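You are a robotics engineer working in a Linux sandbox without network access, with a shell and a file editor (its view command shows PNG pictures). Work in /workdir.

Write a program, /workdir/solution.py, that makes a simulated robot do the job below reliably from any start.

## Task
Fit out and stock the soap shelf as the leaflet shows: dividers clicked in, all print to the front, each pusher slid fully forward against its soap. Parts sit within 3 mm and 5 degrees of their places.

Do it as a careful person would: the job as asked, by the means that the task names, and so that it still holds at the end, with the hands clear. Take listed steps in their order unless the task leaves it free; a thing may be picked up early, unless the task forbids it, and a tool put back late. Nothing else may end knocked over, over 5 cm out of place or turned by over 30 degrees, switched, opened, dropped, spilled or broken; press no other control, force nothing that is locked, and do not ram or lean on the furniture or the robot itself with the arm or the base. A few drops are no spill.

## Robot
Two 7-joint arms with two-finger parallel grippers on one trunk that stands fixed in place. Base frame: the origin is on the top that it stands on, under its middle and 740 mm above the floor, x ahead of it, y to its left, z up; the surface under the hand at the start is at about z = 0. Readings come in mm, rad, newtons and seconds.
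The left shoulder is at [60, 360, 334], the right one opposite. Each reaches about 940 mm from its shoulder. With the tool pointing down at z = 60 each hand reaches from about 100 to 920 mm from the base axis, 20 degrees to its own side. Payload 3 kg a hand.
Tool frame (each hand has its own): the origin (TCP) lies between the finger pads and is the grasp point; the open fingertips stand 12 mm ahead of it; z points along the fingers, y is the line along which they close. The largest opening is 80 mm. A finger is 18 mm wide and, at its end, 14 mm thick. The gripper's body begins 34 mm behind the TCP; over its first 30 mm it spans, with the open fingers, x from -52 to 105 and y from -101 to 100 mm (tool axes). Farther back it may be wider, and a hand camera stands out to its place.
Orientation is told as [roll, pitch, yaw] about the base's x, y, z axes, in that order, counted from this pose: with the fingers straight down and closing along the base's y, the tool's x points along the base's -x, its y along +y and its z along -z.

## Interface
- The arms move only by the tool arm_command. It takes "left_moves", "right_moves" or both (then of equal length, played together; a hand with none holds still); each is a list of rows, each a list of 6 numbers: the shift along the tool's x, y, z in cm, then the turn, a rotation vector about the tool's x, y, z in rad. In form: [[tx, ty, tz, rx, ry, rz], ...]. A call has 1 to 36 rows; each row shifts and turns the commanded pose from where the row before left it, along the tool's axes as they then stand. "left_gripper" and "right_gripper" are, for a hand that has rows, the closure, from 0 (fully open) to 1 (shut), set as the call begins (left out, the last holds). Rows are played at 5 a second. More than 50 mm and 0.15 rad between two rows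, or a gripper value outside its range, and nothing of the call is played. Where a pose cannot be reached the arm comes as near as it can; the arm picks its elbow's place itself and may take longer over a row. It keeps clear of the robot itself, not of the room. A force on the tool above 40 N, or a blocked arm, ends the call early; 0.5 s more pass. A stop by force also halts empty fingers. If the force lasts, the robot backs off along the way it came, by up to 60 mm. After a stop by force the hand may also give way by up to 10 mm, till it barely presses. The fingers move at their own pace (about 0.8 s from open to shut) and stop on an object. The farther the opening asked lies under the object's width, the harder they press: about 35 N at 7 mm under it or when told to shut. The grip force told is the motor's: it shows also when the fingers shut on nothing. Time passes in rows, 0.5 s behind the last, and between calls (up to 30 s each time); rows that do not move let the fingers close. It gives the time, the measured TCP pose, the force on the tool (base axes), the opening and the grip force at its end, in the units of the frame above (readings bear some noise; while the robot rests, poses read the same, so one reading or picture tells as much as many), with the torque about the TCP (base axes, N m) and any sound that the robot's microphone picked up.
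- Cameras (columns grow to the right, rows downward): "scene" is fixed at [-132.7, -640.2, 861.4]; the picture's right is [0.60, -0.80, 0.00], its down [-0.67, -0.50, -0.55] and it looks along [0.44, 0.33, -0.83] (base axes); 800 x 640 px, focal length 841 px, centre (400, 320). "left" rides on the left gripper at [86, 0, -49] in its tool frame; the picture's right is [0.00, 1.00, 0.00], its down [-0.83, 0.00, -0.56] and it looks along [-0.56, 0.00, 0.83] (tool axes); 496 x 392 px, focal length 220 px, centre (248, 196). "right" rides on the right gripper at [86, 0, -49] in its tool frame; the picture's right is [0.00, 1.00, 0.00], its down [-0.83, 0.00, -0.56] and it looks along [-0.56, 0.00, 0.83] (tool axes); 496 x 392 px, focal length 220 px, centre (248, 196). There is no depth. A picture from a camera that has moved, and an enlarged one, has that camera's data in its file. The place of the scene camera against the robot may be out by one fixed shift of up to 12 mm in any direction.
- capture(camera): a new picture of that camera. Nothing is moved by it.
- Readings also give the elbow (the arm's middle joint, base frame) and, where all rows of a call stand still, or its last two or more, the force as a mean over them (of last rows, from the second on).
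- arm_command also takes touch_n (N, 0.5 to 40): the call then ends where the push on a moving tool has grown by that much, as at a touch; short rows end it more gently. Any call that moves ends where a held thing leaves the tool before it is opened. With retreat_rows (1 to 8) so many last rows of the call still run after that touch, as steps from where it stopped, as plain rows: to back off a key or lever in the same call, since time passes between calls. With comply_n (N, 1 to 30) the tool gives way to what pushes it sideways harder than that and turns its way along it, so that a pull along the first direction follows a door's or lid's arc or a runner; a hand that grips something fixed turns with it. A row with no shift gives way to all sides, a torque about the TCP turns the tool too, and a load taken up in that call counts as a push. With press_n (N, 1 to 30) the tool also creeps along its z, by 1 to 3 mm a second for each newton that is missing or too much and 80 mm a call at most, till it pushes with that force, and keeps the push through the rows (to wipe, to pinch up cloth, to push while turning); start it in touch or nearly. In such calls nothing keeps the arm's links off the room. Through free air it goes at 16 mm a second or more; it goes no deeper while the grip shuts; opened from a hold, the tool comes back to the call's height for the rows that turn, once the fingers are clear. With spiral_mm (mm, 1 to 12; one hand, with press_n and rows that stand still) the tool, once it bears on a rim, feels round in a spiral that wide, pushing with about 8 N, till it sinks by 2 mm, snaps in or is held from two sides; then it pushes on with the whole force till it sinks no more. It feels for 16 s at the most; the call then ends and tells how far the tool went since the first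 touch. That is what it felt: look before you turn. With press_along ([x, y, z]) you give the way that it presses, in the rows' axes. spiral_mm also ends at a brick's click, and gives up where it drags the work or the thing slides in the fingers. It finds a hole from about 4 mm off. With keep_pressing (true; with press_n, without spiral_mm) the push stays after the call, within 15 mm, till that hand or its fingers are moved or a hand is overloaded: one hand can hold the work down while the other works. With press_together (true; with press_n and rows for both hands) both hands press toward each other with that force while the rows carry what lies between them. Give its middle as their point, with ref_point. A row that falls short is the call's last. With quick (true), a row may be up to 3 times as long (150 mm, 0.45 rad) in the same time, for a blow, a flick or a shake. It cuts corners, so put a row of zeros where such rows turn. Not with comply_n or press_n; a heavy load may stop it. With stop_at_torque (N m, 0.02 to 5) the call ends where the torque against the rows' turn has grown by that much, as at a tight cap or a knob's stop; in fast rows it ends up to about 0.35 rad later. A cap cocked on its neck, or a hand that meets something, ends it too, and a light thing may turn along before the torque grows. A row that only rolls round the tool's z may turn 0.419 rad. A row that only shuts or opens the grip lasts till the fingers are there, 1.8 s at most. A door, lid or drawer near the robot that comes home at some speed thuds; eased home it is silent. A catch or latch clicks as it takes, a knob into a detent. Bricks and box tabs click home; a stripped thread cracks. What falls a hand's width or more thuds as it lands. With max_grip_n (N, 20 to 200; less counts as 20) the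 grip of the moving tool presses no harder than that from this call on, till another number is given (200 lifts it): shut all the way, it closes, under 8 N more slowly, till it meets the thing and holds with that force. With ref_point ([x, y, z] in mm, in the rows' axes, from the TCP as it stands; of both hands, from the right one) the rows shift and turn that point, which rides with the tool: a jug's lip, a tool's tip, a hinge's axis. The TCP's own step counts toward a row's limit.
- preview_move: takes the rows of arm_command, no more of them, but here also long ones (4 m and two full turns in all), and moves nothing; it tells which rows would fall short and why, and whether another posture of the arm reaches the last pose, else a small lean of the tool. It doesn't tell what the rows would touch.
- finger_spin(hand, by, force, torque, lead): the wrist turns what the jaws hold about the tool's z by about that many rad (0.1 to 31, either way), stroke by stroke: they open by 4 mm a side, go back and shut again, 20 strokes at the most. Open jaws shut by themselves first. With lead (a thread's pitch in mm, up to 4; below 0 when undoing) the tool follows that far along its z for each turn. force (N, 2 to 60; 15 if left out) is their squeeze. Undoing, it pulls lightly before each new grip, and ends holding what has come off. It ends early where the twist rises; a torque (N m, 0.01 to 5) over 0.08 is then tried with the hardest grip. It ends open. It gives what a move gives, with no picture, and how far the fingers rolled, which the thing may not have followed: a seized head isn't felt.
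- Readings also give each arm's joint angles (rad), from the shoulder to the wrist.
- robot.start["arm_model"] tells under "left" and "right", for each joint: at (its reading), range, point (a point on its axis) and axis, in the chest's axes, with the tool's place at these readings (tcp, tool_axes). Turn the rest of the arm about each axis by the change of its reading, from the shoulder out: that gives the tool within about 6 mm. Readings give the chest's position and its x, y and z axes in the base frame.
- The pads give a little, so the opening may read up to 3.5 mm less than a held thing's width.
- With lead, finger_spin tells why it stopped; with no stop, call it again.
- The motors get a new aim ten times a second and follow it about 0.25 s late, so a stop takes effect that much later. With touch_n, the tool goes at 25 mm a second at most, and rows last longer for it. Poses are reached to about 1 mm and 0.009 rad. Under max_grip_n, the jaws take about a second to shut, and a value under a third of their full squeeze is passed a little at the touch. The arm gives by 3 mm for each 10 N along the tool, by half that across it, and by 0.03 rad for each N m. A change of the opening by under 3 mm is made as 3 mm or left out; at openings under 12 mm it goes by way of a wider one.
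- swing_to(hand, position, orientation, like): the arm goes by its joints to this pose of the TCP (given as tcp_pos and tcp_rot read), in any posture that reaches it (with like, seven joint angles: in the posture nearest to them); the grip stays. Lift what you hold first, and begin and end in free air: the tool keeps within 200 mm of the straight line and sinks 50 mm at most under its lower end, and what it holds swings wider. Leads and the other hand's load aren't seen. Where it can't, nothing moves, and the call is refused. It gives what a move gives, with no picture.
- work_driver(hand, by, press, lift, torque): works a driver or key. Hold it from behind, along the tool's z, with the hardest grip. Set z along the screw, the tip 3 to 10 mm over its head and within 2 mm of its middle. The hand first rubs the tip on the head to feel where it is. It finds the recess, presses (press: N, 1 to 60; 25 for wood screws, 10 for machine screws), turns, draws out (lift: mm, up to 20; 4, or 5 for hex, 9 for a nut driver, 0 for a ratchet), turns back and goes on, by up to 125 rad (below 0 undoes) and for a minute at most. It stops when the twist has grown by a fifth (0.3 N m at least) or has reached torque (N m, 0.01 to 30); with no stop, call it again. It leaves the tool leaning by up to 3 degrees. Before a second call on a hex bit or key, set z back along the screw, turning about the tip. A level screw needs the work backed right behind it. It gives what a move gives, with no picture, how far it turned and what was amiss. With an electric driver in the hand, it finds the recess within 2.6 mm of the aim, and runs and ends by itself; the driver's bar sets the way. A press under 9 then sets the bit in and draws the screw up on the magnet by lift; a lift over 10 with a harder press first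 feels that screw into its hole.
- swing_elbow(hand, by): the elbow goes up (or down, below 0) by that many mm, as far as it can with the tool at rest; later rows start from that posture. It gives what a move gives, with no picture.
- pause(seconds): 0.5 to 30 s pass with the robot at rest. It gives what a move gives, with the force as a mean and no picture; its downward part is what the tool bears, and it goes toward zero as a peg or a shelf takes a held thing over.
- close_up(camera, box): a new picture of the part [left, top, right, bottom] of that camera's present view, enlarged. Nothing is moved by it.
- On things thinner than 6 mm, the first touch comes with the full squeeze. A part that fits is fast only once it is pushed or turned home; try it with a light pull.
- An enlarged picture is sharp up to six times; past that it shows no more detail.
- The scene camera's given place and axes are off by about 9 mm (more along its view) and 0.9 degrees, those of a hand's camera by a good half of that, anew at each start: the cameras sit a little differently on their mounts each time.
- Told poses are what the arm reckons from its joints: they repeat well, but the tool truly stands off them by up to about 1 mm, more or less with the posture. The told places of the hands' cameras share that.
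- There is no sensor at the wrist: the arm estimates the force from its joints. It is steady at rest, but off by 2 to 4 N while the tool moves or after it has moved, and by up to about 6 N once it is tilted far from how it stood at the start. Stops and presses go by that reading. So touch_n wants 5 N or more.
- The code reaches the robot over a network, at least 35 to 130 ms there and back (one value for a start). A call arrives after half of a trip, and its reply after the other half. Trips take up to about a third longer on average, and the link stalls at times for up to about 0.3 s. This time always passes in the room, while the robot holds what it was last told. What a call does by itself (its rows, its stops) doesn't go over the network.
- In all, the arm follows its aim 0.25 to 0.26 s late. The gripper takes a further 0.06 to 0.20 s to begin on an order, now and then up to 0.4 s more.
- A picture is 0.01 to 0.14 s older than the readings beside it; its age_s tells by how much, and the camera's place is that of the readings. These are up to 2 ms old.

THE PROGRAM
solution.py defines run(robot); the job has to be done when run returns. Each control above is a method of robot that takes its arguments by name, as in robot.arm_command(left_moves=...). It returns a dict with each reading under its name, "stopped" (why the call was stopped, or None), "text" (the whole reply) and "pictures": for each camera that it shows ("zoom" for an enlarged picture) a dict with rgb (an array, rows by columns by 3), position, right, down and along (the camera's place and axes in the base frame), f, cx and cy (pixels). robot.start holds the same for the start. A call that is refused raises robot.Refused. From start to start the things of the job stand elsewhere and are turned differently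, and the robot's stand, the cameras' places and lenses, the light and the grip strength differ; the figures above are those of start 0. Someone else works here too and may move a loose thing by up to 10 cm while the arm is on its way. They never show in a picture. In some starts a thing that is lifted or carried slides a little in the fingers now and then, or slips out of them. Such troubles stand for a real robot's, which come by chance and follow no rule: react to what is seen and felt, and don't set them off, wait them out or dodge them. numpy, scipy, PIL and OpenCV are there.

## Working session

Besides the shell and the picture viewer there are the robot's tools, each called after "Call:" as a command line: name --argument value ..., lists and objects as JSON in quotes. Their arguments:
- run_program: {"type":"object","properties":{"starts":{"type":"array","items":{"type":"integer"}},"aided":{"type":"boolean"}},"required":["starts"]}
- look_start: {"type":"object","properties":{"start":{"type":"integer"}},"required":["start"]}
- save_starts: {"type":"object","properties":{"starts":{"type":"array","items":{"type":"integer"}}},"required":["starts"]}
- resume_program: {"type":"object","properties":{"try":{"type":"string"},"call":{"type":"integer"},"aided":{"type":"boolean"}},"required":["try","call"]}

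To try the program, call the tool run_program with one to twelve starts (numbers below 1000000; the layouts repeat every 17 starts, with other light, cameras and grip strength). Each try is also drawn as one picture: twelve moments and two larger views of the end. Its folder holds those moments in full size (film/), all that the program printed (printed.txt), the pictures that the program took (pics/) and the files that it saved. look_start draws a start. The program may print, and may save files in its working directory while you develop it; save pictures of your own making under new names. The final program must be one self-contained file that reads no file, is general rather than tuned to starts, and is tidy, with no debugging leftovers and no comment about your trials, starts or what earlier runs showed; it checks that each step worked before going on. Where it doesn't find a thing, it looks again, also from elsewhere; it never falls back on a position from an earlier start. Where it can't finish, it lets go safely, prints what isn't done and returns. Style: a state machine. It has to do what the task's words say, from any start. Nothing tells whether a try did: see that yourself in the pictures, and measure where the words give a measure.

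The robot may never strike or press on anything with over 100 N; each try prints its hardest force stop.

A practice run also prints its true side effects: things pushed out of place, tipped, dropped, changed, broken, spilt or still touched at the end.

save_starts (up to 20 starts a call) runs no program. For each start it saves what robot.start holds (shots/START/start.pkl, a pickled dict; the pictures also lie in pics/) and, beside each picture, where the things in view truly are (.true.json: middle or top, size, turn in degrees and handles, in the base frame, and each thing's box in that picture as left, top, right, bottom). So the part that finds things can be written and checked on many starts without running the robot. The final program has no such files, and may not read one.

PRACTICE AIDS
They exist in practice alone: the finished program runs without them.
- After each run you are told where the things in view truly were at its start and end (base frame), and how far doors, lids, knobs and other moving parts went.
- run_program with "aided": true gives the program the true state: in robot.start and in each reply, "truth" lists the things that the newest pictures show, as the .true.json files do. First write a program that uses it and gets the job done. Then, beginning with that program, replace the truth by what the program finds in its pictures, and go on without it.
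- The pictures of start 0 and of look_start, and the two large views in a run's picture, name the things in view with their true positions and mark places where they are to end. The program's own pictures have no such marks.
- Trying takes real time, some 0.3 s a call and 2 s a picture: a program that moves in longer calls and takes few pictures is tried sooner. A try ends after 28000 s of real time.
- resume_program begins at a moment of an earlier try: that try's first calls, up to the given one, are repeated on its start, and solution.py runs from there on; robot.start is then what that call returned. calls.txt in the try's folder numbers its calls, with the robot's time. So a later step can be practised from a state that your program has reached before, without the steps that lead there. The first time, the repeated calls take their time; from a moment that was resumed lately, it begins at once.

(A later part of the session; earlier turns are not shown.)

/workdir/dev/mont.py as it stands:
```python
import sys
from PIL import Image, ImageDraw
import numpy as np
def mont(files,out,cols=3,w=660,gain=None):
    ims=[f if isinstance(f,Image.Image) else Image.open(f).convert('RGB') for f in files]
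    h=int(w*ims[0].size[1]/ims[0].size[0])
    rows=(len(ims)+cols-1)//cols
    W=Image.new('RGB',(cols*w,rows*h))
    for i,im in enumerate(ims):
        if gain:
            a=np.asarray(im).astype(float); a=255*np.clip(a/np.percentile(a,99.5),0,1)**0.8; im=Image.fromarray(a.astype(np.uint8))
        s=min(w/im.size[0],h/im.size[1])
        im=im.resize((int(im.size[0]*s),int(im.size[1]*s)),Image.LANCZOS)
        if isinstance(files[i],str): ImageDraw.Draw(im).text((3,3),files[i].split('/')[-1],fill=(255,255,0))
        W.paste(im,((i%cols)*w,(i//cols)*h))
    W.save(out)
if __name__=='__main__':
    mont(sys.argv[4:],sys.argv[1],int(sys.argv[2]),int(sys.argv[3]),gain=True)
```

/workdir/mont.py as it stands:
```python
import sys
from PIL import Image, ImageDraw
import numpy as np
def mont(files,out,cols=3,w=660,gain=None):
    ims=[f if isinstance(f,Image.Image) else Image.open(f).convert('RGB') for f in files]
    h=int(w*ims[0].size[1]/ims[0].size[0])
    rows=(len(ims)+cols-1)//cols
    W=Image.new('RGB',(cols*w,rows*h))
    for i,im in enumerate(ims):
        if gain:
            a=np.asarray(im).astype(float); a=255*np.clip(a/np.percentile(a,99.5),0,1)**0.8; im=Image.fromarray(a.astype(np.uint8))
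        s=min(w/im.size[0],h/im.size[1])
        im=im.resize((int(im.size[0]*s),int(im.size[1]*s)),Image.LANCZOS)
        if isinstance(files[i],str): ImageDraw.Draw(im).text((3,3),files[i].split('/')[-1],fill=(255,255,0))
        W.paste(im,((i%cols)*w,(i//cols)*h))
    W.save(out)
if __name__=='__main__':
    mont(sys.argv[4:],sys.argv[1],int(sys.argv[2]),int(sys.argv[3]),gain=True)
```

```bash
cd /workdir; sed -n 45,326p src/65_plans.py
```

```text
class Grip:
    """One way of holding a part: the tool's pose in the part's frame, and the openings it needs.

    Grips of one kind differ only by a shift. A pinch takes a plate that lies flat by its edges.
    """

    def __init__(self, tool, width, overlap, kind, cost, pinch, edgewise):
        self.tool, self.width, self.overlap = tool, width, overlap
        self.kind, self.cost, self.pinch, self.edgewise = kind, cost, pinch, edgewise
        self.wide, self.loose = (width + 14, width + 9) if width < 10 else (width + 16, width + 7)

    def at(self, seat):
        """This grip as it has turned out, with the part at that seat in the hand."""
        grip = copy.copy(self)
        grip.tool, grip.kind = inverse(seat), ('as it is', *self.kind)
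        return grip

    def squared(self, seat):
        """A part's seat in the hand after the fingers have squared it up between them."""
        return nudge(step_of(seat @ self.tool) * (1, 0, 1, 0, 1, 0)) @ inverse(self.tool)


def block_grips(shape, block, up, across):
    """Grips that come onto one face of a block and close along one of its axes."""
    limits = np.reshape(block, (3, 2))
    face = np.eye(4)
    face[:3, :3] = np.column_stack([np.cross(up, across), across, -up])
    length, width, depth = np.diff(limits)[:, 0] @ abs(face[:3, :3])
    face[:3, 3] = limits.mean(1) + up * depth / 2
    pinch, edgewise = depth < 10, shape is not BOX and width > 10
    overlaps = PINCH_OVERLAPS if pinch else OVERLAPS[shape]
    leans = (5, 10, 17, 26) if shape is TICKET and not pinch else (12, 24, 36)
    if length < 10:
        asides = (6,) * (shape is TICKET)
    else:
        asides = (25, 50) if length > 100 else (length / 2 - 7 if pinch else length / 4,)
    leans, asides = ((0, *values, *np.negative(values)) for values in (leans, asides))
    for overlap, lean, aside in itertools.product(overlaps, leans, asides):
        tip = overlap - pinch * 9 * abs(np.sin(np.radians(lean)))
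        if tip > 0.5:
            along, askew = (0, aside) if length < 10 else (aside, 0)
            tool = face @ frame(along, 0, tip, pitch=np.radians(lean)) @ frame(askew, 0, -12)
            cost = (overlaps[overlap] + abs(lean) / (5 if overlap < 3 else 18)
                    + abs(aside) / min(15, 2 * length) + 2 * (width > 55) + 1.5 * (edgewise != (shape is TICKET)))
            grip = Grip(tool, round(width), overlap, (*up, *across, lean), cost, pinch, edgewise)
            grip.label = '%s/%s o%g l%d a%d' % (*('zyx.XYZ'[int(v @ (1, 2, 3)) + 3] for v in (up, across)), overlap, lean, aside)  # dev
            yield grip


@functools.cache
def grips(shape):
    """All the ways in which a part may be held, the best liked first."""
    blocks = [(-72, 72, -1.5, 1.5, 2, 52)] if shape is DIVIDER else shape.blocks
    axes = [*np.eye(3), *-np.eye(3)]
    every = [grip for block, up, across in itertools.product(blocks, axes, axes)
             if up @ across == 0 and np.subtract(block[1::2], block[0::2]) @ abs(across) < 60
             for grip in block_grips(shape, block, up, across)]
    if len(shape.blocks) > 1 or shape is BOX:
        every = [g for g in every if gap(shape, [np.eye(4)], [(hand_shape(g.width + 5), g.tool)]) > 2]
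    return sorted(every, key=lambda grip: grip.cost)


@functools.cache
def hands_agree(giving, taking):
    """Whether one hand can take a part from the other, and that one then draw back."""
    if giving.tool[:3, 2] @ taking.tool[:3, 2] > 0.55:
        return False
    giver, taker = hand_shape(giving.loose), hand_shape(taking.wide)
    return (gap(taker, [behind(taking.tool, back) for back in (0, 15, 35)], [(giver, giving.tool)]) > 4
            and gap(giver, [behind(giving.tool, back) for back in (15, 35)], [(taker, taking.tool)]) > 4)


def hand_room(things, tool, opening, heights):
    """The least gap between the hand, at some heights over a tool pose, and the table and things."""
    hand, poses = hand_shape(opening), [above(tool, height) for height in heights]
    near = [(t.shape, t.pose) for t in things
            if Solids(t.shape.placed(t.pose)).distance(tool[:3, 3] + 50 * Z) < 170]
    return min(hand.foot(poses[0]), gap(hand, poses, near) if near else np.inf)


def by_cost(entries):
    return sorted(entries, key=lambda entry: entry[0])


def crowding(tool):
    """A cost for a hand so near the base of an arm that the robot may not let it go there."""
    x, y, z = apply(tool, HAND_GUARD[:, :3]).T
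    from_base = np.linalg.norm([x - 65.4, abs(y) - 352.6, np.maximum(z - 125, 0)], axis=0) - 90
    return 10 * ramp((from_base - HAND_GUARD[:, 3]).min(), 6, -6)


def nudges(seat, side):
    """Costs and tool poses at which the shut fingers touch the top of a ticket from one side."""
    below_top = 5 * (side < 0)
    for lean, roll, swerve, aside, yaw in itertools.product(
            (0.1, 0.2, 0.3, 0.4), (0, 0.25, -0.25, 0.45, -0.45), (0, 0.3, -0.3, 0.6, -0.6), (0, 14, -14), (0, np.pi)):
        touch = seat @ frame(0, aside, TICKET.height - below_top, 0, -lean, roll) @ frame(yaw=swerve)
        yield (3 * (lean + abs(roll) + abs(swerve)) + abs(aside) / 14,
               touch @ frame(10.5 * side, -14 * side * np.sign(swerve), 7 + below_top, yaw) @ FINGERS_DOWN)


def free_shifts(part, things):
    """Costs and shifts by which a part can slide: the more they bring it into the open, the better."""
    solids, hull = Solids(blocks_of(things)), apply(part.pose, part.shape.hull)
    for bearing in np.arange(24) * np.pi / 12:
        lengths = np.arange(4, 141, 4)
        shifts = lengths[:, None] * turn(Z, bearing)[:, 0]
        room, middles = solids.distance(hull + shifts[:, None]).min(1), part.middle() + shifts
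        free = np.minimum.accumulate(room) > min(solids.distance(hull).min(), 1) - 0.7
        costs = (3 * ramp(room, 50, 0) + 4 * ramp(solids.distance(middles * (1, 1, 0) + 70 * Z), 110, 20)
                 + np.maximum(np.linalg.norm(middles - (300, 0, 0), axis=1) - 250, 0) / 25
                 + lengths / 100 + 4 * ramp(lengths, 60, 10))
        yield from zip(costs[free][4::5], shifts[free][4::5])


def touches(part, random):
    """Costs and tool poses at which a corner of the shut fingers rests on top of a part."""
    points, normals = part.shape.skin
    tops = apply(part.pose, points[unit(normals) @ part.pose[2, :3] > 0.5])
    tips = np.array(list(itertools.product((-9, 9), (-14, 14), (12,))))
    for top in random.choice(tops, 15000):
        yaw, pitch, roll = random.uniform(-1, 1, 3) * (np.pi, 0.85, 0.45)
        tool = frame(0, 0, 0, yaw, pitch, roll) @ FINGERS_DOWN
        tool[:3, 3] = top - min(apply(tool, tips), key=lambda tip: tip[2])
        off_middle = np.linalg.norm(top - part.middle()) / np.ptp(tops, axis=0).max()
        yield 2 * (abs(pitch) + abs(roll)) + top[2] / 15 + 4 * off_middle + crowding(tool), tool


def drags(part, things, random):
    """Ways for a fingertip to draw a part along: a cost, a path out, and its start and shift."""
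    shifts = by_cost(free_shifts(part, things))
    things = [t for t in things if Solids(t.shape.placed(t.pose)).distance(part.middle()) < 320]
    for cost, start in by_cost(touches(part, random)):
        if shifts and all(hand_room(things, start, 0, (height,)) > 2 for height in (0, 30, 70)):
            for more, shift in shifts:
                path = [frame(*share * shift) @ start for share in np.linspace(1, 0, 8)]
                if (hand_room(things, path[0], 0, (0, 30, 70)) > 2
                        and all(hand_room(things, pose, 0, (0,)) > 2 for pose in path)):
                    yield cost + 2 * more, path + path_from(start, 80)[1:], (start, frame(*shift))
                    break


Leg = collections.namedtuple('Leg', 'cost arm grip opening short lift')
HAND_OVER_COST, PASSES = 6.0, (1, 2, 3)


class Planner:
    """The ways of bringing a part to its place: in one hand, or passed from hand to hand.

    A leg is one hand's work at one end, 'take' or 'give'. Where the fingers have no room beside a
    seated ticket, they give it so many mm short of its seat.
    """

    def __init__(self, arms, busy, things, part, goal, rim, barred):
        self.arms, self.busy, self.things, self.part, self.barred = arms, busy, things, part, barred
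        self.poses = {'take': part.pose, 'give': goal}
        lies_on = part.host.shape.height if part.stands() and part.host else part.shape.foot(part.pose)
        self.rims = {'take': lies_on, 'give': rim}
        self.fits, self.efforts, self.best_legs = {}, {}, {}

    def fit(self, end, grip):
        """Cost, opening and shortfall with which the hand has room at one end; None if it has none."""
        tool = self.poses[end] @ grip.tool
        if tool[2, 2] > -0.62:
            return None
        if end == 'take':
            for penalty, opening in ((0, grip.wide), (1.5, grip.loose)):
                room = hand_room(self.things, tool, opening, (2.5 * grip.pinch, 12, 25, 50, 75))
                if room > 1.8:
                    return penalty + 3 * ramp(room, 8, 2), opening, 0
        elif hand_room(self.things, tool, grip.loose, (7 * (self.part.shape is TICKET), 30, 60)) > 0.8:
            short = next(s for s in range(8) if hand_room(self.things, tool, grip.loose, (s,)) > 0.8)
            return short / 3, grip.loose, short
        return None

    def leg(self, end, arm, grip):
        if (end, arm, grip.kind) in self.barred:
            return None
        if (end, grip) not in self.fits:
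            self.fits[end, grip] = self.fit(end, grip)
        if self.fits[end, grip] is None:
            return None
        cost, opening, short = self.fits[end, grip]
        key, pose, shape = (end, arm, grip.kind, grip.overlap), self.poses[end], self.part.shape
        if key not in self.efforts:
            space = Space(arm, self.things, arm.balls(grip.wide, shape, inverse(grip.tool)),
                          arm.other.rest_for(pose))
            self.efforts[key] = space.lift(pose @ grip.tool, shape.foot(pose), self.rims[end])
        effort, lift = self.efforts[key]
        if lift is None:
            return None
        return Leg(cost + effort + crowding(pose @ grip.tool), arm, grip, opening, short, lift)

    def direct(self):
        """The cost and the legs of the best way in one hand."""
        best = np.inf, []
        for grip, arm in itertools.product(grips(self.part.shape), self.arms):
            cost, legs = grip.cost + 0.4 * (arm is not self.busy), []
            for end in ('take', 'give'):
                tilted = (self.poses['give'] @ grip.tool)[2, 2] > -0.62
                leg = None if tilted or cost + 1 > best[0] else self.leg(end, arm, grip)
                cost, legs = cost + (leg.cost if leg else np.inf), legs + [leg]
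            if cost < best[0]:
                best = cost, legs
        return best

    def legs(self, end, arm):
        """The best legs of an arm at one end."""
        if (end, arm) not in self.best_legs:
            found = self.best_legs[end, arm] = []
            for grip in grips(self.part.shape):
                if len(found) >= 30 and grip.cost > found[0][0] + 1:
                    break
                leg = self.leg(end, arm, grip)
                if leg:
                    bisect.insort(found, (grip.cost + leg.cost, leg), key=lambda entry: entry[0])
        return self.best_legs[end, arm][:40]

    def onward(self, arm, grip, passes):
        """The cost and the legs of the best way from a hold to the place with so many hand-overs."""
        def agrees(taking):
            return ('pass', grip.kind, taking.kind) not in self.barred and hands_agree(grip, taking)

        if not self.legs('give', arm.other if passes % 2 else arm):
            return np.inf, []
        if passes == 1:
            return next(((HAND_OVER_COST + cost, [leg]) for cost, leg in self.legs('give', arm.other)
                         if agrees(leg.grip)), (np.inf, []))
        for firm in (g for g in grips(self.part.shape) if g.kind[-1] == 0 and g.overlap > 7 and agrees(g)):
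            cost, legs = self.onward(arm.other, firm, passes - 1)
            if legs:
                return HAND_OVER_COST + firm.cost + cost, [Leg(0, arm.other, firm, firm.wide, 0, 0), *legs]
        return np.inf, []

    def relayed(self):
        """The cost and the legs of the best way with hand-overs."""
        takes = by_cost(entry for arm in self.arms for entry in self.legs('take', arm))
        best = np.inf, []
        for passes, (cost, leg) in itertools.product(PASSES, takes):
            if cost + HAND_OVER_COST * passes + 1 < best[0]:
                more, legs = self.onward(leg.arm, leg.grip, passes)
                if cost + more < best[0]:
                    best = cost + more, [leg] + legs
        return best


def viewpoint(target, distance, yaw, lean):
    """The tool pose from which the camera has a point in the clear part of its view."""
    pose = frame(yaw=yaw, pitch=np.radians(lean)) @ FINGERS_DOWN
    pose[:3, 3] = target - pose[:3, :3] @ ((86, 0, -49) + distance * np.array([-0.34, 0, 0.94]))
    return pose


def meetings(giver, tools, things):
    """Poses of a held part at which the other hand can come to one of these tool poses on it.

    Each is given as the giver's posture and pose and that tool pose, the most comfortable first.
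    """
    random, taker, own = np.random.default_rng(0), giver.other, inverse(giver.load.seat)
    solids, found = Solids(blocks_of(things)), []
    things = things + [unseen(0, 740, -700, 700, 80)]
    for _ in range(400):
        tool = tools[random.integers(len(tools))]
        half = np.arccos(np.clip(own[:3, 2] @ tool[:3, 2], -1, 1)) / 2
        facing = turn(X, np.array([-half, half]) * giver.outward) @ -Z
        rot = Rotation.align_vectors(facing, [own[:3, 2], tool[:3, 2]] + random.normal(0, 0.05, (2, 3)))[0]
        pose = frame(*random.uniform((280, -200, 200), (480, 200, 350)),
                     *random.uniform(-1, 1, 3) * (0.9, 0.6, 0.7))
        pose = pose @ nudge(np.r_[0, 0, 0, rot.as_rotvec()]) @ frame(*-giver.load.shape.middle)
        giver_space = Space(giver, things, giver.balls(), taker.rest_for(pose))
        postures, costs = giver_space.postures(path_from(pose @ own, 90, behind)[::-1])
        if len(costs):
            q = postures[costs.argmin()]
            taker_space = Space(taker, things, taker.balls(), q)
            more = taker_space.postures(path_from(pose @ tool, 110, behind))[1].min(initial=np.inf)
            over_things = ramp(solids.distance(pose[:3, 3] * (1, 1, 0)), 120, 0)
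            if np.isfinite(more):
                found.append((costs.min() + more + 2 * over_things + pose[2, 3] / 80, q, pose @ own, tool))
        if len(found) == 12:
            break
    DEV.log('   meetings', _, [round(float(f[0]), 1) for f in found])  # dev
    return [entry[1:] for entry in by_cost(found)]
```

```bash
cd /workdir; sed -n "825,1000p" runs/065_start463/log.txt | grep -av "^    swing\|paint\|fit .* review" | cut -c1-220 | head -90
```

```text
   fit 144 offered ocean ticket sup 0.99 n 237 d [-0.68  0.36  1.47] [ 1.9 19.5 -6.2]
    glide l [403.4  26.8 355.6] err [-0.1  0.7 -0.2] [-5.  2. -5.] F [ 0. -1.  0.] w 68.2  
   fit 145 offered ocean ticket sup 0.96 n 219 d [-0.26  0.19 -0.12] [-3.9 -1.   1. ]
    glide l [420.4   9.3 314.2] err [ 0.6  0.1 -0.3] [-2. -3. -3.] F [-0. -1. -0.] w 68.2  
    glide l [424.6   4.8 303.9] err [-0.3 -0.1  0.4] [6. 1. 5.] F [-1.  0.  0.] w 68.2 {'touch_n': 7} 
   closed 51.1 [0.5 0.  0.5] [ 0.6   0.31 -0.34  0.01 -0.   -0.  ]
    glide r [465.8 -76.6 317. ] err [ 0.6 -0.4  0.5] [0. 0. 0.] F [ 1.  2. -2.] w 59.3  
== hold  call 878 t=1443 real=1223
   TRUE ocean ticket d [ 0.1 -0.5 -2.3] tilt 31 believed 30.7 
   fit 146 held ocean ticket sup 0.96 n 232 d [-0.46  0.13 -0.48] [-4.6 -3.3 -1.9]
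== carry  call 879 t=1443 real=1224
TROUBLE the ocean ticket has slipped out of the left hand
PRINT the ocean ticket has slipped out of the left hand; trying again
== recover  call 888 t=1458 real=1233
== next_step  call 889 t=1464 real=1234
== search  call 889 t=1464 real=1234
   hunt [(0.52, 0.97), (0.52, 0.96), (0.52, 0.97), (0.52, 0.93), (0.52, 0.98), (0.52, 1.0), (0.52, 1.0), (0.52, 0.96), (-0.94, 0.39), (-0.18, 0.63), (-0.19, 0.5)]
   fit 147 hunt sup 1.00 n 780 d [-2.39 -0.96  3.32] [ -46.2 -101.2  110.2]
   orient ocean ticket [0.    nan  nan 0.01] [np.int64(1), np.int64(2)]
   TRUE ocean ticket d [-0.5 -0.1 -0.3] tilt 90 believed 90.0 
  found ocean ticket (array([ 174.2, -268.8,    1.5]), -171.7)
   fit 148 shelf sup 0.88 n 1789 d [-0.14 -0.95 -1.16] [-0.  -0.  -1.8]
   hunt [(0.77, 0.94), (0.77, 0.93), (0.77, 0.93), (0.77, 0.94), (-0.09, 0.22), (-0.04, 0.18), (0.77, 0.95), (0.77, 0.94), (0.77, 0.94), (-0.33, 0.0)]
   fit 159 hunt sup 0.95 n 710 d [ 0.46 -0.97  0.63] [-10.7  74.8  -6.4]
   orient ocean ticket [nan  0. nan  0.] [np.int64(0), np.int64(2)]
   TRUE ocean ticket d [-0.5 -0.4  0.1] tilt 90 believed 90.0 
  found ocean ticket (array([ 174.6, -268.5,    1.5]), 16.8)
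== next_step  call 929 t=1530 real=1264
== choose  call 929 t=1530 real=1264
  plan ocean ticket [ 175. -268.] ocean ticket cost 51.8 [('left', 'X/Y o2.6 l12 a9', 0, 50), ('right', 'z/y o9 l0 a0', 0, 0), ('left', 'Z/y o4 l0 a6', 5, 31)]
== approach  call 929 t=1530 real=1270
refused it found no way there; n l [ 0.23  0.9   1.15  1.93 -0.78  0.8   1.79] [ 0.47  1.12  1.05  1.78 -0.93  0.94  1.88] other [ 0.71 -0.74 -1.15  2.18 -0.68  1.38  0.36] room 3 gap 42 [30, 1]
== choose  call 933 t=1547 real=1278
  plan ocean ticket [ 175. -268.] ocean ticket cost 60.7 [('right', 'X/Y o2.6 l12 a9', 0, 50), ('left', 'x/Z o13 l0 a0', 0, 0), ('right', 'X/y o13 l0 a9', 0, 0), ('left', 'Z/y o4 l0 a6', 5, 31)]
== approach  call 933 t=1547 real=1284
refused it found no way there; n r [ 0.76 -0.07  0.11  2.78 -2.45 -0.41 -2.88] [ 0.49  0.19 -0.09  2.91 -2.74 -0.25 -3.15] other [-0.29 -0.66 -0.53  2.47 -0.33  1.28  0.31] room 3 gap 421 [27, 2]
refused it found no way there; n r [ 0.76 -0.07  0.11  2.78 -2.45 -0.41 -2.88] [ 0.73  0.19 -0.4   2.94 -2.57 -0.26 -3.38] other [-0.29 -0.66 -0.53  2.47 -0.33  1.28  0.31] room 3 gap 421 [27, 2]
refused it found no way there; n r [ 0.63  0.07 -0.2   2.84 -2.6  -0.45 -3.38] [ 0.73  0.19 -0.4   2.94 -2.57 -0.26 -3.38] other [-0.29 -0.66 -0.53  2.47 -0.33  1.28  0.31] room 3 gap 421 [27, 2]
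== choose  call 946 t=1574 real=1294
== dislodge  call 946 t=1574 real=1310
refused it found no way there; n l [ 1.37  0.57 -0.26  1.67 -2.63 -0.44 -1.91] [ 1.47  0.73 -0.17  1.61 -2.65 -0.41 -1.93] other [ 0.71 -0.74 -1.15  2.18 -0.68  1.38  0.36] room 25 gap 63 [17, 1]
refused it found no way there; n l [ 1.37  0.57 -0.26  1.67 -2.63 -0.44 -1.91] [ 1.6   0.74 -0.38  1.66 -2.32 -0.45 -2.21] other [ 0.71 -0.74 -1.15  2.18 -0.68  1.38  0.36] room 25 gap 63 [17, 1]
refused it found no way there; n l [ 1.49  0.7  -0.29  1.64 -2.38 -0.43 -2.27] [ 1.6   0.74 -0.38  1.66 -2.32 -0.45 -2.21] other [ 0.71 -0.74 -1.15  2.18 -0.68  1.38  0.36] room 25 gap 63 [17, 1]
refused it found no way there; n l [ 0.22  0.66  1.    2.21 -1.48  0.23 -3.57] [ 0.45  0.84  0.89  2.06 -1.52  0.39 -3.58] other [ 0.7  -0.74 -1.15  2.18 -0.68  1.38  0.36] room 25 gap 63 [17, 1]
refused it found no way there; n l [ 1.49  0.45 -0.79  1.73 -2.06 -0.45 -2.29] [ 1.77  0.79 -0.63  1.72 -1.98 -0.54 -2.46] other [ 0.7  -0.74 -1.15  2.18 -0.68  1.38  0.36] room 24 gap 63 [17, 1]
refused it found no way there; n l [ 1.81  0.72 -0.67  1.76 -2.04 -0.44 -2.52] [ 1.77  0.79 -0.63  1.72 -1.98 -0.54 -2.46] other [ 0.7  -0.74 -1.15  2.18 -0.68  1.38  0.36] room 24 gap 63 [17, 1]
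   preview left hand would fall short: row 3, 4, 5, 6, 7, 8, 9, 10, 11 (row 3: the arm would meet the robot's body; short by 10.0 mm and 0.0 rad; another posture of the arm reaches the last pose)
   preview left hand would fall short: row 3, 4, 5, 6, 7, 8, 9, 10, 11 (row 3: the arm would meet the robot's body; short by 10.0 mm and 0.0 rad; another posture of the arm reaches the last pose)
   preview left hand would fall short: row 3, 4, 5, 6, 7, 8, 9, 10, 11 (row 3: the arm would meet the robot's body; short by 9.0 mm and 0.0 rad; another posture of the arm reaches the last pose)
   preview left hand would fall short: row 3, 4, 5, 6, 7, 8, 9, 10, 11 (row 3: the arm would meet the robot's body; short by 14.0 mm and 0.0 rad; another posture of the arm reaches the last pose)
refused it found no way there; n l [ 1.04  0.33  0.1   2.17 -0.09  0.02  1.38] [ 1.06  0.54  0.32  2.15 -0.34  0.18  1.74] other [ 0.7  -0.73 -1.15  2.18 -0.67  1.37  0.36] room 16 gap 52 [17, 1]
refused it found no way there; n l [ 1.08  0.47  0.24  2.2  -0.35  0.14  1.7 ] [ 1.06  0.54  0.32  2.15 -0.34  0.18  1.74] other [ 0.7  -0.73 -1.15  2.18 -0.67  1.37  0.36] room 16 gap 52 [17, 1]
refused it found no way there; n r [ 0.96 -0.08  0.36  2.71  2.67 -0.43 -1.66] [ 0.79  0.18  0.4   2.82  2.77 -0.48 -1.7 ] other [ 0.71 -0.74 -1.15  2.18 -0.68  1.38  0.36] room 16 gap 312 [13, 2]
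refused it found no way there; n r [ 0.96 -0.08  0.36  2.71  2.67 -0.43 -1.66] [ 0.51  0.21  0.71  2.84  2.66 -0.5  -1.56] other [ 0.71 -0.74 -1.15  2.18 -0.68  1.38  0.36] room 16 gap 308 [13, 2]
refused it found no way there; n r [ 0.62 -0.1   0.73  2.6   2.72 -0.47 -1.42] [ 0.51  0.21  0.71  2.84  2.66 -0.5  -1.56] other [ 0.71 -0.74 -1.15  2.18 -0.68  1.38  0.36] room 16 gap 308 [13, 2]
refused it found no way there; n r [-1.   -0.34  1.88  2.72 -2.67 -0.48 -2.61] [-0.98 -0.38  1.92  2.83 -2.75 -0.49 -2.71] other [ 0.71 -0.74 -1.15  2.18 -0.68  1.38  0.36] room 4 gap 351 [9, 2]
   preview left hand would fall short: row 1, 2, 3, 4 (row 1: the arm would meet the robot's body; short by 13.0 mm and 0.0 rad; another posture of the arm reaches the last pose)
   preview left hand would fall short: row 1, 2, 3, 4 (row 1: the arm would meet the robot's body; short by 12.0 mm and 0.0 rad; another posture of the arm reaches the last pose)
   preview left hand would fall short: row 1, 2, 3, 4 (row 1: the arm would meet the robot's body; short by 11.0 mm and 0.0 rad; another posture of the arm reaches the last pose)
   preview left hand would fall short: row 1, 2, 3, 4 (row 1: the arm would meet the robot's body; short by 11.0 mm and 0.0 rad; another posture of the arm reaches the last pose)
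   preview left hand would fall short: row 1, 2, 3, 4 (row 1: the arm would meet the robot's body; short by 11.0 mm and 0.0 rad; another posture of the arm reaches the last pose)
   preview left hand would fall short: row 1, 2, 3, 4 (row 1: the arm would meet the robot's body; short by 12.0 mm and 0.0 rad; another posture of the arm reaches the last pose)
   preview left hand would fall short: row 1, 2, 3, 4 (row 1: the arm would meet the robot's body; short by 10.0 mm and 0.0 rad; another posture of the arm reaches the last pose)
== next_step  call 1051 t=1756 real=1408
== choose  call 1051 t=1756 real=1408
== dislodge  call 1051 t=1756 real=1424
   preview left hand would fall short: row 1, 2, 3, 4 (row 1: the arm would meet the robot's body; short by 10.0 mm and 0.0 rad; another posture of the arm reaches the last pose)
   preview left hand would fall short: row 1, 2, 3, 4 (row 1: the arm would meet the robot's body; short by 10.0 mm and 0.0 rad; another posture of the arm reaches the last pose)
   preview left hand would fall short: row 1, 2, 3, 4 (row 1: the arm would meet the robot's body; short by 10.0 mm and 0.0 rad; another posture of the arm reaches the last pose)
   preview left hand would fall short: row 1, 2, 3, 4 (row 1: the arm would meet the robot's body; short by 10.0 mm and 0.0 rad; another posture of the arm reaches the last pose)
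refused it found no way there; n l [ 1.28  0.53 -0.2   1.72 -2.61 -0.39 -1.78] [ 1.52  0.72 -0.2   1.63 -2.67 -0.41 -1.83] other [ 0.7  -0.73 -1.15  2.18 -0.68  1.37  0.36] room 20 gap 59 [13, 2]
refused it found no way there; n l [ 0.35  0.72  0.97  2.16 -1.55  0.48 -3.48] [ 0.44  0.84  0.92  2.08 -1.55  0.44 -3.51] other [ 0.7  -0.73 -1.15  2.18 -0.68  1.37  0.36] room 20 gap 62 [17, 1]
refused it found no way there; n l [ 1.56  0.6  -0.36  1.81 -2.38 -0.46 -2.15] [ 1.65  0.74 -0.4   1.68 -2.34 -0.44 -2.12] other [ 0.7  -0.73 -1.15  2.18 -0.68  1.37  0.36] room 20 gap 62 [17, 1]
refused it found no way there; n l [ 0.87  0.48  0.37  2.15 -1.66  0.08 -3.2 ] [ 0.71  0.66  0.61  2.09 -1.32  0.21 -3.57] other [ 0.7  -0.73 -1.15  2.18 -0.68  1.37  0.36] room 20 gap 62 [17, 1]
refused it found no way there; n l [ 0.57  0.48  0.59  2.15 -1.36  0.12 -3.54] [ 0.71  0.66  0.61  2.09 -1.32  0.21 -3.57] other [ 0.7  -0.73 -1.15  2.18 -0.68  1.37  0.36] room 20 gap 62 [17, 1]
refused it found no way there; n r [ 1.13 -0.07  0.26  2.69  2.68 -0.44 -1.82] [ 0.93  0.2   0.33  2.81  2.77 -0.5  -1.84] other [-1.33 -0.59  0.4   2.46  0.27  1.24 -0.27] room 23 gap 244 [8, 6]
refused it found no way there; n r [-0.87 -0.2   1.79  2.43 -2.2  -0.49 -2.72] [-0.92 -0.4   1.94  2.81 -2.74 -0.5  -2.84] other [-1.33 -0.59  0.4   2.46  0.27  1.24 -0.27] room 11 gap 224 [8, 6]
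refused it found no way there; n r [-0.86 -0.26  1.94  2.36 -2.4  -0.45 -3.12] [-0.92 -0.4   1.94  2.81 -2.74 -0.5  -2.84] other [-1.33 -0.59  0.4   2.46  0.27  1.24 -0.27] room 11 gap 224 [8, 6]
refused it found no way there; n r [-0.88 -0.12  1.89  2.44 -2.65 -0.43 -2.81] [-0.92 -0.4   1.94  2.81 -2.74 -0.5  -2.84] other [-1.33 -0.59  0.4   2.46  0.27  1.24 -0.27] room 11 gap 224 [8, 6]
refused it found no way there; n r [-0.83 -0.09  1.75  2.76 -2.57 -0.42 -2.63] [-0.92 -0.4   1.94  2.81 -2.74 -0.5  -2.84] other [-1.33 -0.59  0.4   2.46  0.27  1.24 -0.27] room 11 gap 224 [8, 6]
refused it found no way there; n l [ 0.69  0.45  0.57  2.04 -0.43  0.67  1.74] [ 0.8   0.63  0.62  1.97 -0.34  0.72  1.79] other [ 0.71 -0.74 -1.15  2.18 -0.68  1.38  0.36] room 18 gap 48 [30, 1]
   preview left hand would fall short: row 1, 2, 3, 4 (row 1: the arm would meet the robot's body; short by 18.0 mm and 0.0 rad; another posture of the arm reaches the last pose)
   preview left hand would fall short: row 1, 2, 3, 4 (row 1: the arm would meet the robot's body; short by 19.0 mm and 0.0 rad; another posture of the arm reaches the last pose)
   preview left hand would fall short: row 1, 2, 3, 4 (row 1: the arm would meet the robot's body; short by 19.0 mm and 0.0 rad; another posture of the arm reaches the last pose)
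   preview left hand would fall short: row 1, 2, 3, 4 (row 1: the arm would meet the robot's body; short by 19.0 mm and 0.0 rad; another posture of the arm reaches the last pose)
   preview left hand would fall short: row 1, 2, 3, 4 (row 1: the arm would meet the robot's body; short by 14.0 mm and 0.0 rad; another posture of the arm reaches the last pose)
   preview left hand would fall short: row 1, 2, 3, 4 (row 1: the arm would meet the robot's body; short by 14.0 mm and 0.0 rad; another posture of the arm reaches the last pose)
   preview left hand would fall short: row 1, 2, 3, 4 (row 1: the arm would meet the robot's body; short by 14.0 mm and 0.0 rad; another posture of the arm reaches the last pose)
   preview left hand would fall short: row 1, 2, 3, 4 (row 1: the arm would meet the robot's body; short by 13.0 mm and 0.0 rad; another posture of the arm reaches the last pose)
== next_step  call 1182 t=1973 real=1539
```

```bash
cd /workdir; cat src/50_arms.py
```

```text
# -------------------------------------------------------------------------------------- arms

SAFE_Z = 125.0                     # hands and loads travel with their lowest point above this
SHOULDER_MARGIN = 20.0             # the robot keeps this much more distance from the other shoulder
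STILL = [0.0] * 6
RESTS = np.array([[-1.40, -0.60, 0.45, 2.46, 0.30, 1.25, -0.3],     # hand out to the side, with
                  [-0.87, -0.65, 0.00, 2.47, 0.00, 1.30, 0.0],      # the shoulder turned in
                  [-0.30, -0.65, -0.52, 2.47, -0.32, 1.28, 0.3],    # different ways
                  [0.20, -0.72, -0.89, 2.37, -0.56, 1.32, 0.3],
                  [0.50, -0.64, -1.06, 2.23, -0.57, 1.30, 0.3],
                  [0.75, -0.80, -1.16, 2.17, -0.73, 1.42, 0.4]])


def above(tool, height):
    """The pose so far over a tool pose, setting out square to the line along which it closes."""
    return frame(*(height * Z - min(height, 40) * tool[2, 1] * tool[:3, 1])) @ tool


def behind(tool, distance):
    return tool @ frame(z=-distance)


def path_from(tool, length, way=above):
    return [way(tool, part) for part in np.linspace(0, length, int(length / 22) + 2)]


def rows_through(poses):
    return [(step_of(inverse(a) @ b) * (0.1, 0.1, 0.1, 1, 1, 1)).tolist()
            for a, b in zip(poses, poses[1:])]


class Trouble(Exception):
    """A step did not go as it should."""


class Space:
    """How much room the postures of one arm leave to the things and to the robot itself."""

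    def __init__(self, arm, things, on_tool, other_q=None):
        self.chain, self.on_tool = arm.chain, on_tool
        self.solids = Solids([(t.pose, block) for t in things
                              for block in (t.shape.blocks if t.host is None else [t.shape.bounds])])
        self.shunned = blocks_of(t for t in things if t.shape in (SHELF, LEAFLET) and arm.load)
        self.table = Solids([table_under(things, 120)]) if arm.load else None
        other_q = arm.other.q if other_q is None else other_q
        centres, self.other_radii = arm.other.chain.balls(other_q[None], arm.other.balls())
        self.other_centres = centres[0]
        self.other_radii[2] += SHOULDER_MARGIN
        link = np.r_[self.chain.ball_link, np.full(len(on_tool), 7)]
        self.pairs = np.nonzero((link[:, None] >= 4) & (link <= 1))
        self.own_margins = np.interp(link[self.pairs[0]], (4, 7), (6, 25))
        self.swinging = np.arange(len(link)) >= 4
        self.hand, self.other_hand = link == 7, len(self.chain.ball_link)

    def gaps(self, q, floor=0.0, hand=True):
        """The gaps that each posture leaves. Without hand, it may near the things and the other hand."""
        centres, radii = self.chain.balls(q, self.on_tool)
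        judged = self.swinging if hand else self.swinging & ~self.hand
        things = np.minimum(self.solids.distance(centres[:, judged]), centres[:, judged, 2] - floor)
        other = cdist(centres.reshape(-1, 3), self.other_centres) - self.other_radii
        other = other.reshape(len(q), len(radii), -1)
        if not hand:
            other[:, self.hand, self.other_hand - 2:] = np.inf
            other[:, self.other_hand - 2:, self.other_hand:] = np.inf
        a, b = self.pairs
        own = np.linalg.norm(centres[:, a] - centres[:, b], axis=2) - radii[a] - radii[b]
        return np.hstack([things - radii[judged], other.min(2) - radii - 28, own - self.own_margins])

    def lowest(self, q):
        centres, radii = self.chain.balls(q, self.on_tool)
        return (centres[..., 2] - radii).min(1)

    def postures(self, path):
        """Postures at the end of a path of tool poses that rows can follow, and their costs."""
        q = self.chain.solve(path[0])
        cost = np.zeros(len(q))
        for k, pose in enumerate(path):
            if len(q):
                before = q
                q, arrived = self.chain.follow(q, pose)
                slack, swing = self.chain.slack(q).min(1), abs(q - before).max(1)
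                last = k == len(path) - 1
                room = self.gaps(q, hand=last).min(1) if last or k % 3 == 0 else np.full(len(q), 99)
                cost = np.maximum(cost, 3 * ramp(slack, 0.25, 0.03) + 3 * ramp(room, 30, 0)
                                  + 3 * ramp(swing, 0.1, 0.3))
                good = arrived & (slack > 0.03) & (room > 3) & (swing < 0.3)
                q, cost = q[good], cost[good]
        return q, cost + 0.25 * abs(q[:, 4]) + 0.2 * abs(q[:, 2])

    def lift(self, tool, foot, rim):
        """The cost of working at a tool pose, and how far to rise from it before travelling."""
        best = np.inf, None
        for penalty, height in ((0, max(SAFE_Z, rim + 50)), (2, rim + 50), (3.5, rim + 20)):
            if penalty < best[0] and len(self.chain.solve(tool)):
                cost = penalty + self.postures(path_from(tool, height - foot))[1].min(initial=np.inf)
                best = min(best, (cost, height - foot), key=lambda option: option[0])
        return best

    def lengths(self, starts, goal):
        """How long the swings from some postures to one are. A load is best kept low over open table."""
        lengths = np.linalg.norm(starts - goal, axis=1)
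        if self.shunned:
            q = np.linspace(starts, goal, 11)[1:-1].reshape(-1, 7)
            tcp = self.chain.balls(q, np.zeros((1, 4)))[0][:, -1]
            below = tcp * (1, 1, 0)
            over = Solids(self.shunned).distance(below[:, None] + np.outer((0, 80, 160), Z)).min(1) < 25
            awkward = over | (tcp[:, 0] < 150) | (self.table.distance(below) > 1)
            lengths *= 1 + (5 * awkward + 2 * ramp(tcp[:, 2], 230, 450)).reshape(9, -1).mean(0)
        return lengths + 0.1

    def route(self, start, goal, refused):
        """Postures to swing through, by the shortest free way among random stepping stones."""
        ends = np.array([start, goal])
        floor = min(SAFE_Z - 25, self.lowest(ends).min() - 20)
        at_ends = self.gaps(ends, floor) - 2

        def free(q):
            wanted = np.minimum(at_ends, 15) + 40 * abs(q[:, None] - ends).max(2, keepdims=True)
            return (self.gaps(q, floor) > np.minimum(25, wanted.min(1))).all(1)

        def passable(a, b):
            line = np.linspace(a, b, int(abs(b - a).max() / 0.03) + 2)
            banned = any(abs(line - q).max(1).min() < 0.15 for q in refused)
            return not banned and free(line[::6]).all() and free(line).all()

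        def way_out(q):
            for _ in range(6):
                near = q + random.normal(0, 0.06, (80, 7))
                q = near[(self.gaps(near, floor).min(1) - 999 * (self.chain.slack(near).min(1) < 0.08)).argmax()]
                yield q

        random, stones, known = np.random.default_rng(len(refused)), ends, {}
        for spread in (0.15, 0.3, 0.5, 0.8, 1.2, 0.4):
            new = start + (goal - start) * np.clip(random.uniform(-0.2, 1.2, (120, 1)), 0, 1)
            new = new + random.normal(0, spread, new.shape)
            new = new[self.chain.slack(new).min(1) > 0.08]
            stones = np.vstack([stones, new[free(new)][:35],
                                *(q for end in ends[at_ends.min(1) < 25] for q in way_out(end))])
            length = np.array([self.lengths(stones, stone) for stone in stones])
            for edge in (edge for edge, passes in known.items() if not passes):
                length[edge] = length[edge[::-1]] = 0
            for _ in range(150):
                total, after = dijkstra(length, indices=1, return_predecessors=True)
                if not np.isfinite(total[0]):
                    break
                way = [0]
                while way[-1] != 1:
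                    edge = (way[-1], after[way[-1]])
                    if edge not in known:
                        known[edge] = passable(*stones[list(edge)])
                    if not known[edge]:
                        length[edge] = length[edge[::-1]] = 0
                        break
                    way.append(edge[1])
                else:
                    return stones[way]
        return None


class Arm:
    """One arm with its hand and camera: its last readings and its plain moves."""

    def __init__(self, robot, side):
        self.robot, self.side = robot, side
        self.chain, self.camera = Chain(robot.start, side), Camera(robot.start['pictures'][side])
        self.other = self.load = self.grip = None
        self.snapped = False
        self.read(robot.start)
        self.outward = 1 if side == 'left' else -1

    def read(self, reply):
        self.q = np.array(reply[self.side + '_joint angles'], float)
        self.width = reply[self.side + '_gripper_width']
        self.force = np.array(reply[self.side + '_ft_force'], float)
        roll, pitch, yaw = reply[self.side + '_tcp_rot']
        self.pose = frame(*reply[self.side + '_tcp_pos'], yaw, pitch, roll) @ FINGERS_DOWN

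    def heed(self, reply):
        """Take in a reply, and make sure that the hands still hold what they held."""
        stopped = reply['stopped']
        self.snapped |= 'snap' in reply['text']
        DEV.reply(self, reply)  # dev
        if 'left the tool' in reply['text']:
            reply = self.robot.pause(seconds=1.5)
        for arm in (self, self.other):
            arm.read(reply)
        for arm in (self, self.other):
            if arm.has_lost_load():
                raise Trouble(f'the {arm.load.name} has slipped out of the {arm.side} hand')
        return stopped

    def has_lost_load(self):
        return self.load is not None and self.width < max(0.4 * self.grip.width, self.grip.width - 5)

    def balls(self, width=None, shape=None, seat=None):
        """The hand and what it holds as balls in the tool frame: as now, or as planned."""
        if width is None:
            width = self.width
            shape, seat = (self.load.shape, self.load.seat) if self.load else (None, None)
        if shape is None:
            return hand_balls(width)
        held = shape.balls()
        return np.r_[hand_balls(width), np.c_[apply(seat, held[:, :3]), held[:, 3]]]

    def rest_for(self, pose):
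        """The nearest resting posture that leaves the other hand room above a pose."""
        busy = [(*pose[:2, 3], z) for z in (150, 250, 350, 450)]
        centres, radii = self.chain.balls(RESTS, hand_balls(0))
        radii[2] += SHOULDER_MARGIN
        room = (np.linalg.norm(centres[:, :, None] - busy, axis=3).min(2) - radii).min(1)
        return RESTS[(np.minimum(room, 170) - 5 * abs(RESTS - self.q).max(1)).argmax()]

    def command(self, rows, **options):
        return self.heed(self.robot.arm_command(**{self.side + '_moves': rows}, **options))

    def glide(self, target, pace=30.0, **options):
        """Move the tool straight to a pose, by so many mm a row. Tells why it stopped, if so."""
        distance, angle = apart(self.pose, target)
        count = min(34, int(max(distance / pace, angle / 0.1)) + 1)
        rows = rows_through([between(self.pose, target, k / count) for k in range(count + 1)])
        stopped = self.command(rows + [STILL] * 2, **options)
        DEV.glide(self, target, stopped, options)  # dev
        return stopped

    def move(self, target, pace=30.0):
        """Glide through free air."""
        for _ in range(2):
            if self.glide(target, pace):
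                break
            if apart(self.pose, target)[0] < 4:
                return
        raise Trouble(f'the {self.side} hand did not get where it should')

    def ease(self, target):
        """Creep up to a pose, so as to stop neither short of it nor beyond."""
        way = unit(target[:3, 3] - self.pose[:3, 3])
        aim = frame(*-0.4 * way) @ target
        for _ in range(6):
            if self.glide(aim, 0.6, touch_n=7) or (self.pose[:3, 3] - aim[:3, 3]) @ way > -0.1:
                break

    def can_follow(self, path):
        moves = {self.side + '_moves': rows_through([self.pose, *path])}
        text = self.robot.preview_move(**moves)['text']
        if 'every row is in reach' not in text: DEV.log('   preview', text[:200])  # dev
        return 'every row is in reach' in text

    def jaws(self, width, force=200):
        closure = float(np.clip(1 - width / 80, 0, 1))
        self.command([STILL] * 7, max_grip_n=force, **{self.side + '_gripper': closure})

    def swing(self, q, pose):
        angles = np.array(angles_of(pose @ FINGERS_DOWN))
        stopped = self.heed(self.robot.swing_to(hand=self.side, position=pose[:3, 3].tolist(),
                                                orientation=angles.tolist(), like=q.tolist()))
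        DEV.swing(self, q, pose, stopped)  # dev
        if stopped:
            raise Trouble(f'the {self.side} arm was stopped on its way')

    def astray(self, q):
        """Whether some link is far from where that posture has it."""
        here, there = self.chain.balls(np.array([self.q, q]), hand_balls(0))[0][:, 4:]
        return np.linalg.norm(here - there, axis=1).max() > 45

    def travel(self, things, goal, pose):
        """Swing to a posture, round the things, in hops short enough to keep to the route."""
        space, refused = Space(self, things, self.balls()), []
        for _ in range(6):
            way = space.route(self.q, goal, refused)
            if way is None:
                return False
            hops = [q for a, b in zip(way, way[1:])
                    for q in np.linspace(a, b, int(abs(b - a).max() / 0.9) + 2)[1:]]
            for q in hops:
                halfway = (self.q + q) / 2
                try:
                    self.swing(q, pose if q is hops[-1] else self.chain.tool_pose(q))
                except self.robot.Refused as why:
                    DEV.refused(self, space, why, q)  # dev
                    refused.append(halfway)
                    break
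                if self.astray(q):
                    break
            else:
                return True
        return False

    def look(self, points=None, box=None):
        """A picture of the hand's camera: whole, or enlarged to some points or a box."""
        if points is not None:
            box = self.camera.window(self.pose, points)
        if box is None or box[2] - box[0] > 0.9 * self.camera.size[0]:
            picture = self.robot.capture(camera=self.side)['pictures'][self.side]
        else:
            picture = self.robot.close_up(camera=self.side, box=box)['pictures']['zoom']
        in_the_way = hand_shape(self.width, camera=False).placed(self.pose) + self.other.blocks()
        return View(picture, self.camera, self.pose[:3, 3], in_the_way)

    def blocks(self):
        centres, radii = self.chain.balls(self.q[None], np.zeros((0, 4)))
        links = [(frame(*c), 0.85 * r * np.tile((-1, 1), 3)) for c, r in zip(centres[0], radii)]
        return links + hand_shape(self.width).placed(self.pose)

    def look_widely(self):
        """The whole view, as four enlarged pictures that overlap a little."""
        width, height = self.camera.size
        w, h = int(0.53 * width), int(0.53 * height)
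        return [self.look(box=[int(x), int(y), int(x + w), int(y + h)])
                for x in (0, width - w) for y in (0, height - h)]
```

```bash
cd /workdir; ls runs/065_start463/*dislodge* | head; sed -n 1,200p dev/off.py | head -70; grep -n "HAND_GUARD" -A6 src/30_shapes.py | head -40
```

```text
runs/065_start463/s0946_dislodge.pkl
runs/065_start463/s1051_dislodge.pkl
runs/065_start463/s1182_dislodge.pkl
runs/065_start463/s1259_dislodge.pkl
runs/065_start463/s1365_dislodge.pkl
import pickle,time,json,glob,os,sys
for _f in sorted(glob.glob('/workdir/src/*.py'))+['/workdir/dev/hooks.py']: exec(compile(open(_f).read(),_f,'exec'))
from PIL import Image, ImageDraw
from mont import mont
LAY=json.load(open('/workdir/v/layouts.json'))
def unpack(d):
    c=Camera.__new__(Camera); c.mount=d['mount']; c.table=d['table']; c.drawn=frame(86.0, 0.0, -49.0, pitch=-0.5975) @ frame(yaw=np.pi / 2)
    v=View.__new__(View); v.camera=c; v.rgb=d['rgb']; v.hands=d['hands']; v.tool=d['tool']; v.f=d['f']; v.centre=d['centre']; v.size=np.array(v.rgb.shape[1::-1]); v.cache={}
    return v
class Saved:
    def __init__(s,d): s.points,s.ways,s.own=d['points'],d['ways'],d['own']
    def placed(s,p): return [(p@a,b) for a,b in s.own]
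def rundir(r):
    if os.path.isdir('/workdir/runs/'+r): return '/workdir/runs/'+r
    return sorted(glob.glob('/workdir/runs/%s*'%r))[-1] if not os.path.isdir(r) else r
def load(run,name):
    f=sorted(glob.glob(rundir(run)+'/'+(('f%03d_'%name) if isinstance(name,int) else name)+'*.pkl'))[0]
    d=pickle.load(open(f,'rb')); d['views']=[unpack(v) for v in d['views']]; d['file']=f
    if 'points' in d: d['saved']=Saved(d)
    return d
def gray(a,s=1): return Image.fromarray(np.uint8(np.clip(a*255*s,0,255))).convert('RGB')
def draw(v,items,up=2,blocks=(),label='',every=1):
    a=v.rgb.astype(float); a=255*np.clip(a/np.percentile(a,99.5),0,1)**0.7
    im=Image.fromarray(a.astype(np.uint8)).resize((a.shape[1]*up,a.shape[0]*up),Image.BICUBIC); d=ImageDraw.Draw(im)
    B=list(blocks)+[x for s,p in items for x in s.placed(p)]
    for k,(s,p) in enumerate(items):
        px,ok=v.sees(apply(p,s.points[::every]),B)
        for u in (px[ok]+.5)*up-.5: d.rectangle([u[0]-.6,u[1]-.6,u[0]+.6,u[1]+.6],fill=[(255,0,0),(0,255,255),(255,0,255)][k%3])
    d.text((4,4),label,fill=(255,255,0))
    return im
import __main__
class Refused(Exception): pass
__main__.Refused=Refused
def job_at(run,name): return _restore(sorted(glob.glob(rundir(run)+'/s*%s*.pkl'%name))[-1],None)[0]
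def views_of(run,job,lo=1,hi=9999):
    out=[]
    for f in sorted(glob.glob(rundir(run)+'/pics/*_zoom.json')):
        n=int(os.path.basename(f).split('_')[0])
        if not lo<=n<=hi: continue
        p=json.load(open(f)); p['rgb']=np.array(Image.open(f[:-4]+'png').convert('RGB'))
        cam=job.arms[0 if p['position'][1]>0 else 1].camera
        v=View(p,cam,np.zeros(3),[]); v.tool[:3,3]=np.array(p['position'])-v.tool[:3,:3]@cam.drawn[:3,3]
        v.hands=hand_shape(80,camera=False).placed(v.tool); v.n=n; out.append(v)
    return out
def sheet(ims,W=4,size=(400,316),path='/workdir/v/a.png'):
    im=Image.new('RGB',(W*size[0],((len(ims)+W-1)//W)*size[1]))
    for k,a in enumerate(ims): im.paste(a.resize(size),(k%W*size[0],k//W*size[1]))
    im.save(path)
159:HAND_GUARD = np.array([(0, 78, -57, 34), (0, -78, -57, 34), (92, 0, -69, 26),     # the balls that the robot
160-                       (2, 0, -62, 64), (0, 58, -114, 46), (0, -58, -114, 46)])   # keeps off its own body
161-
162-
163-@functools.lru_cache(maxsize=200)
164-def hand_shape(width, camera=True):
165-    blocks = [(-21, 21, -101, 101, -58, -34), (-32, 32, -101, 101, -100, -58),
```

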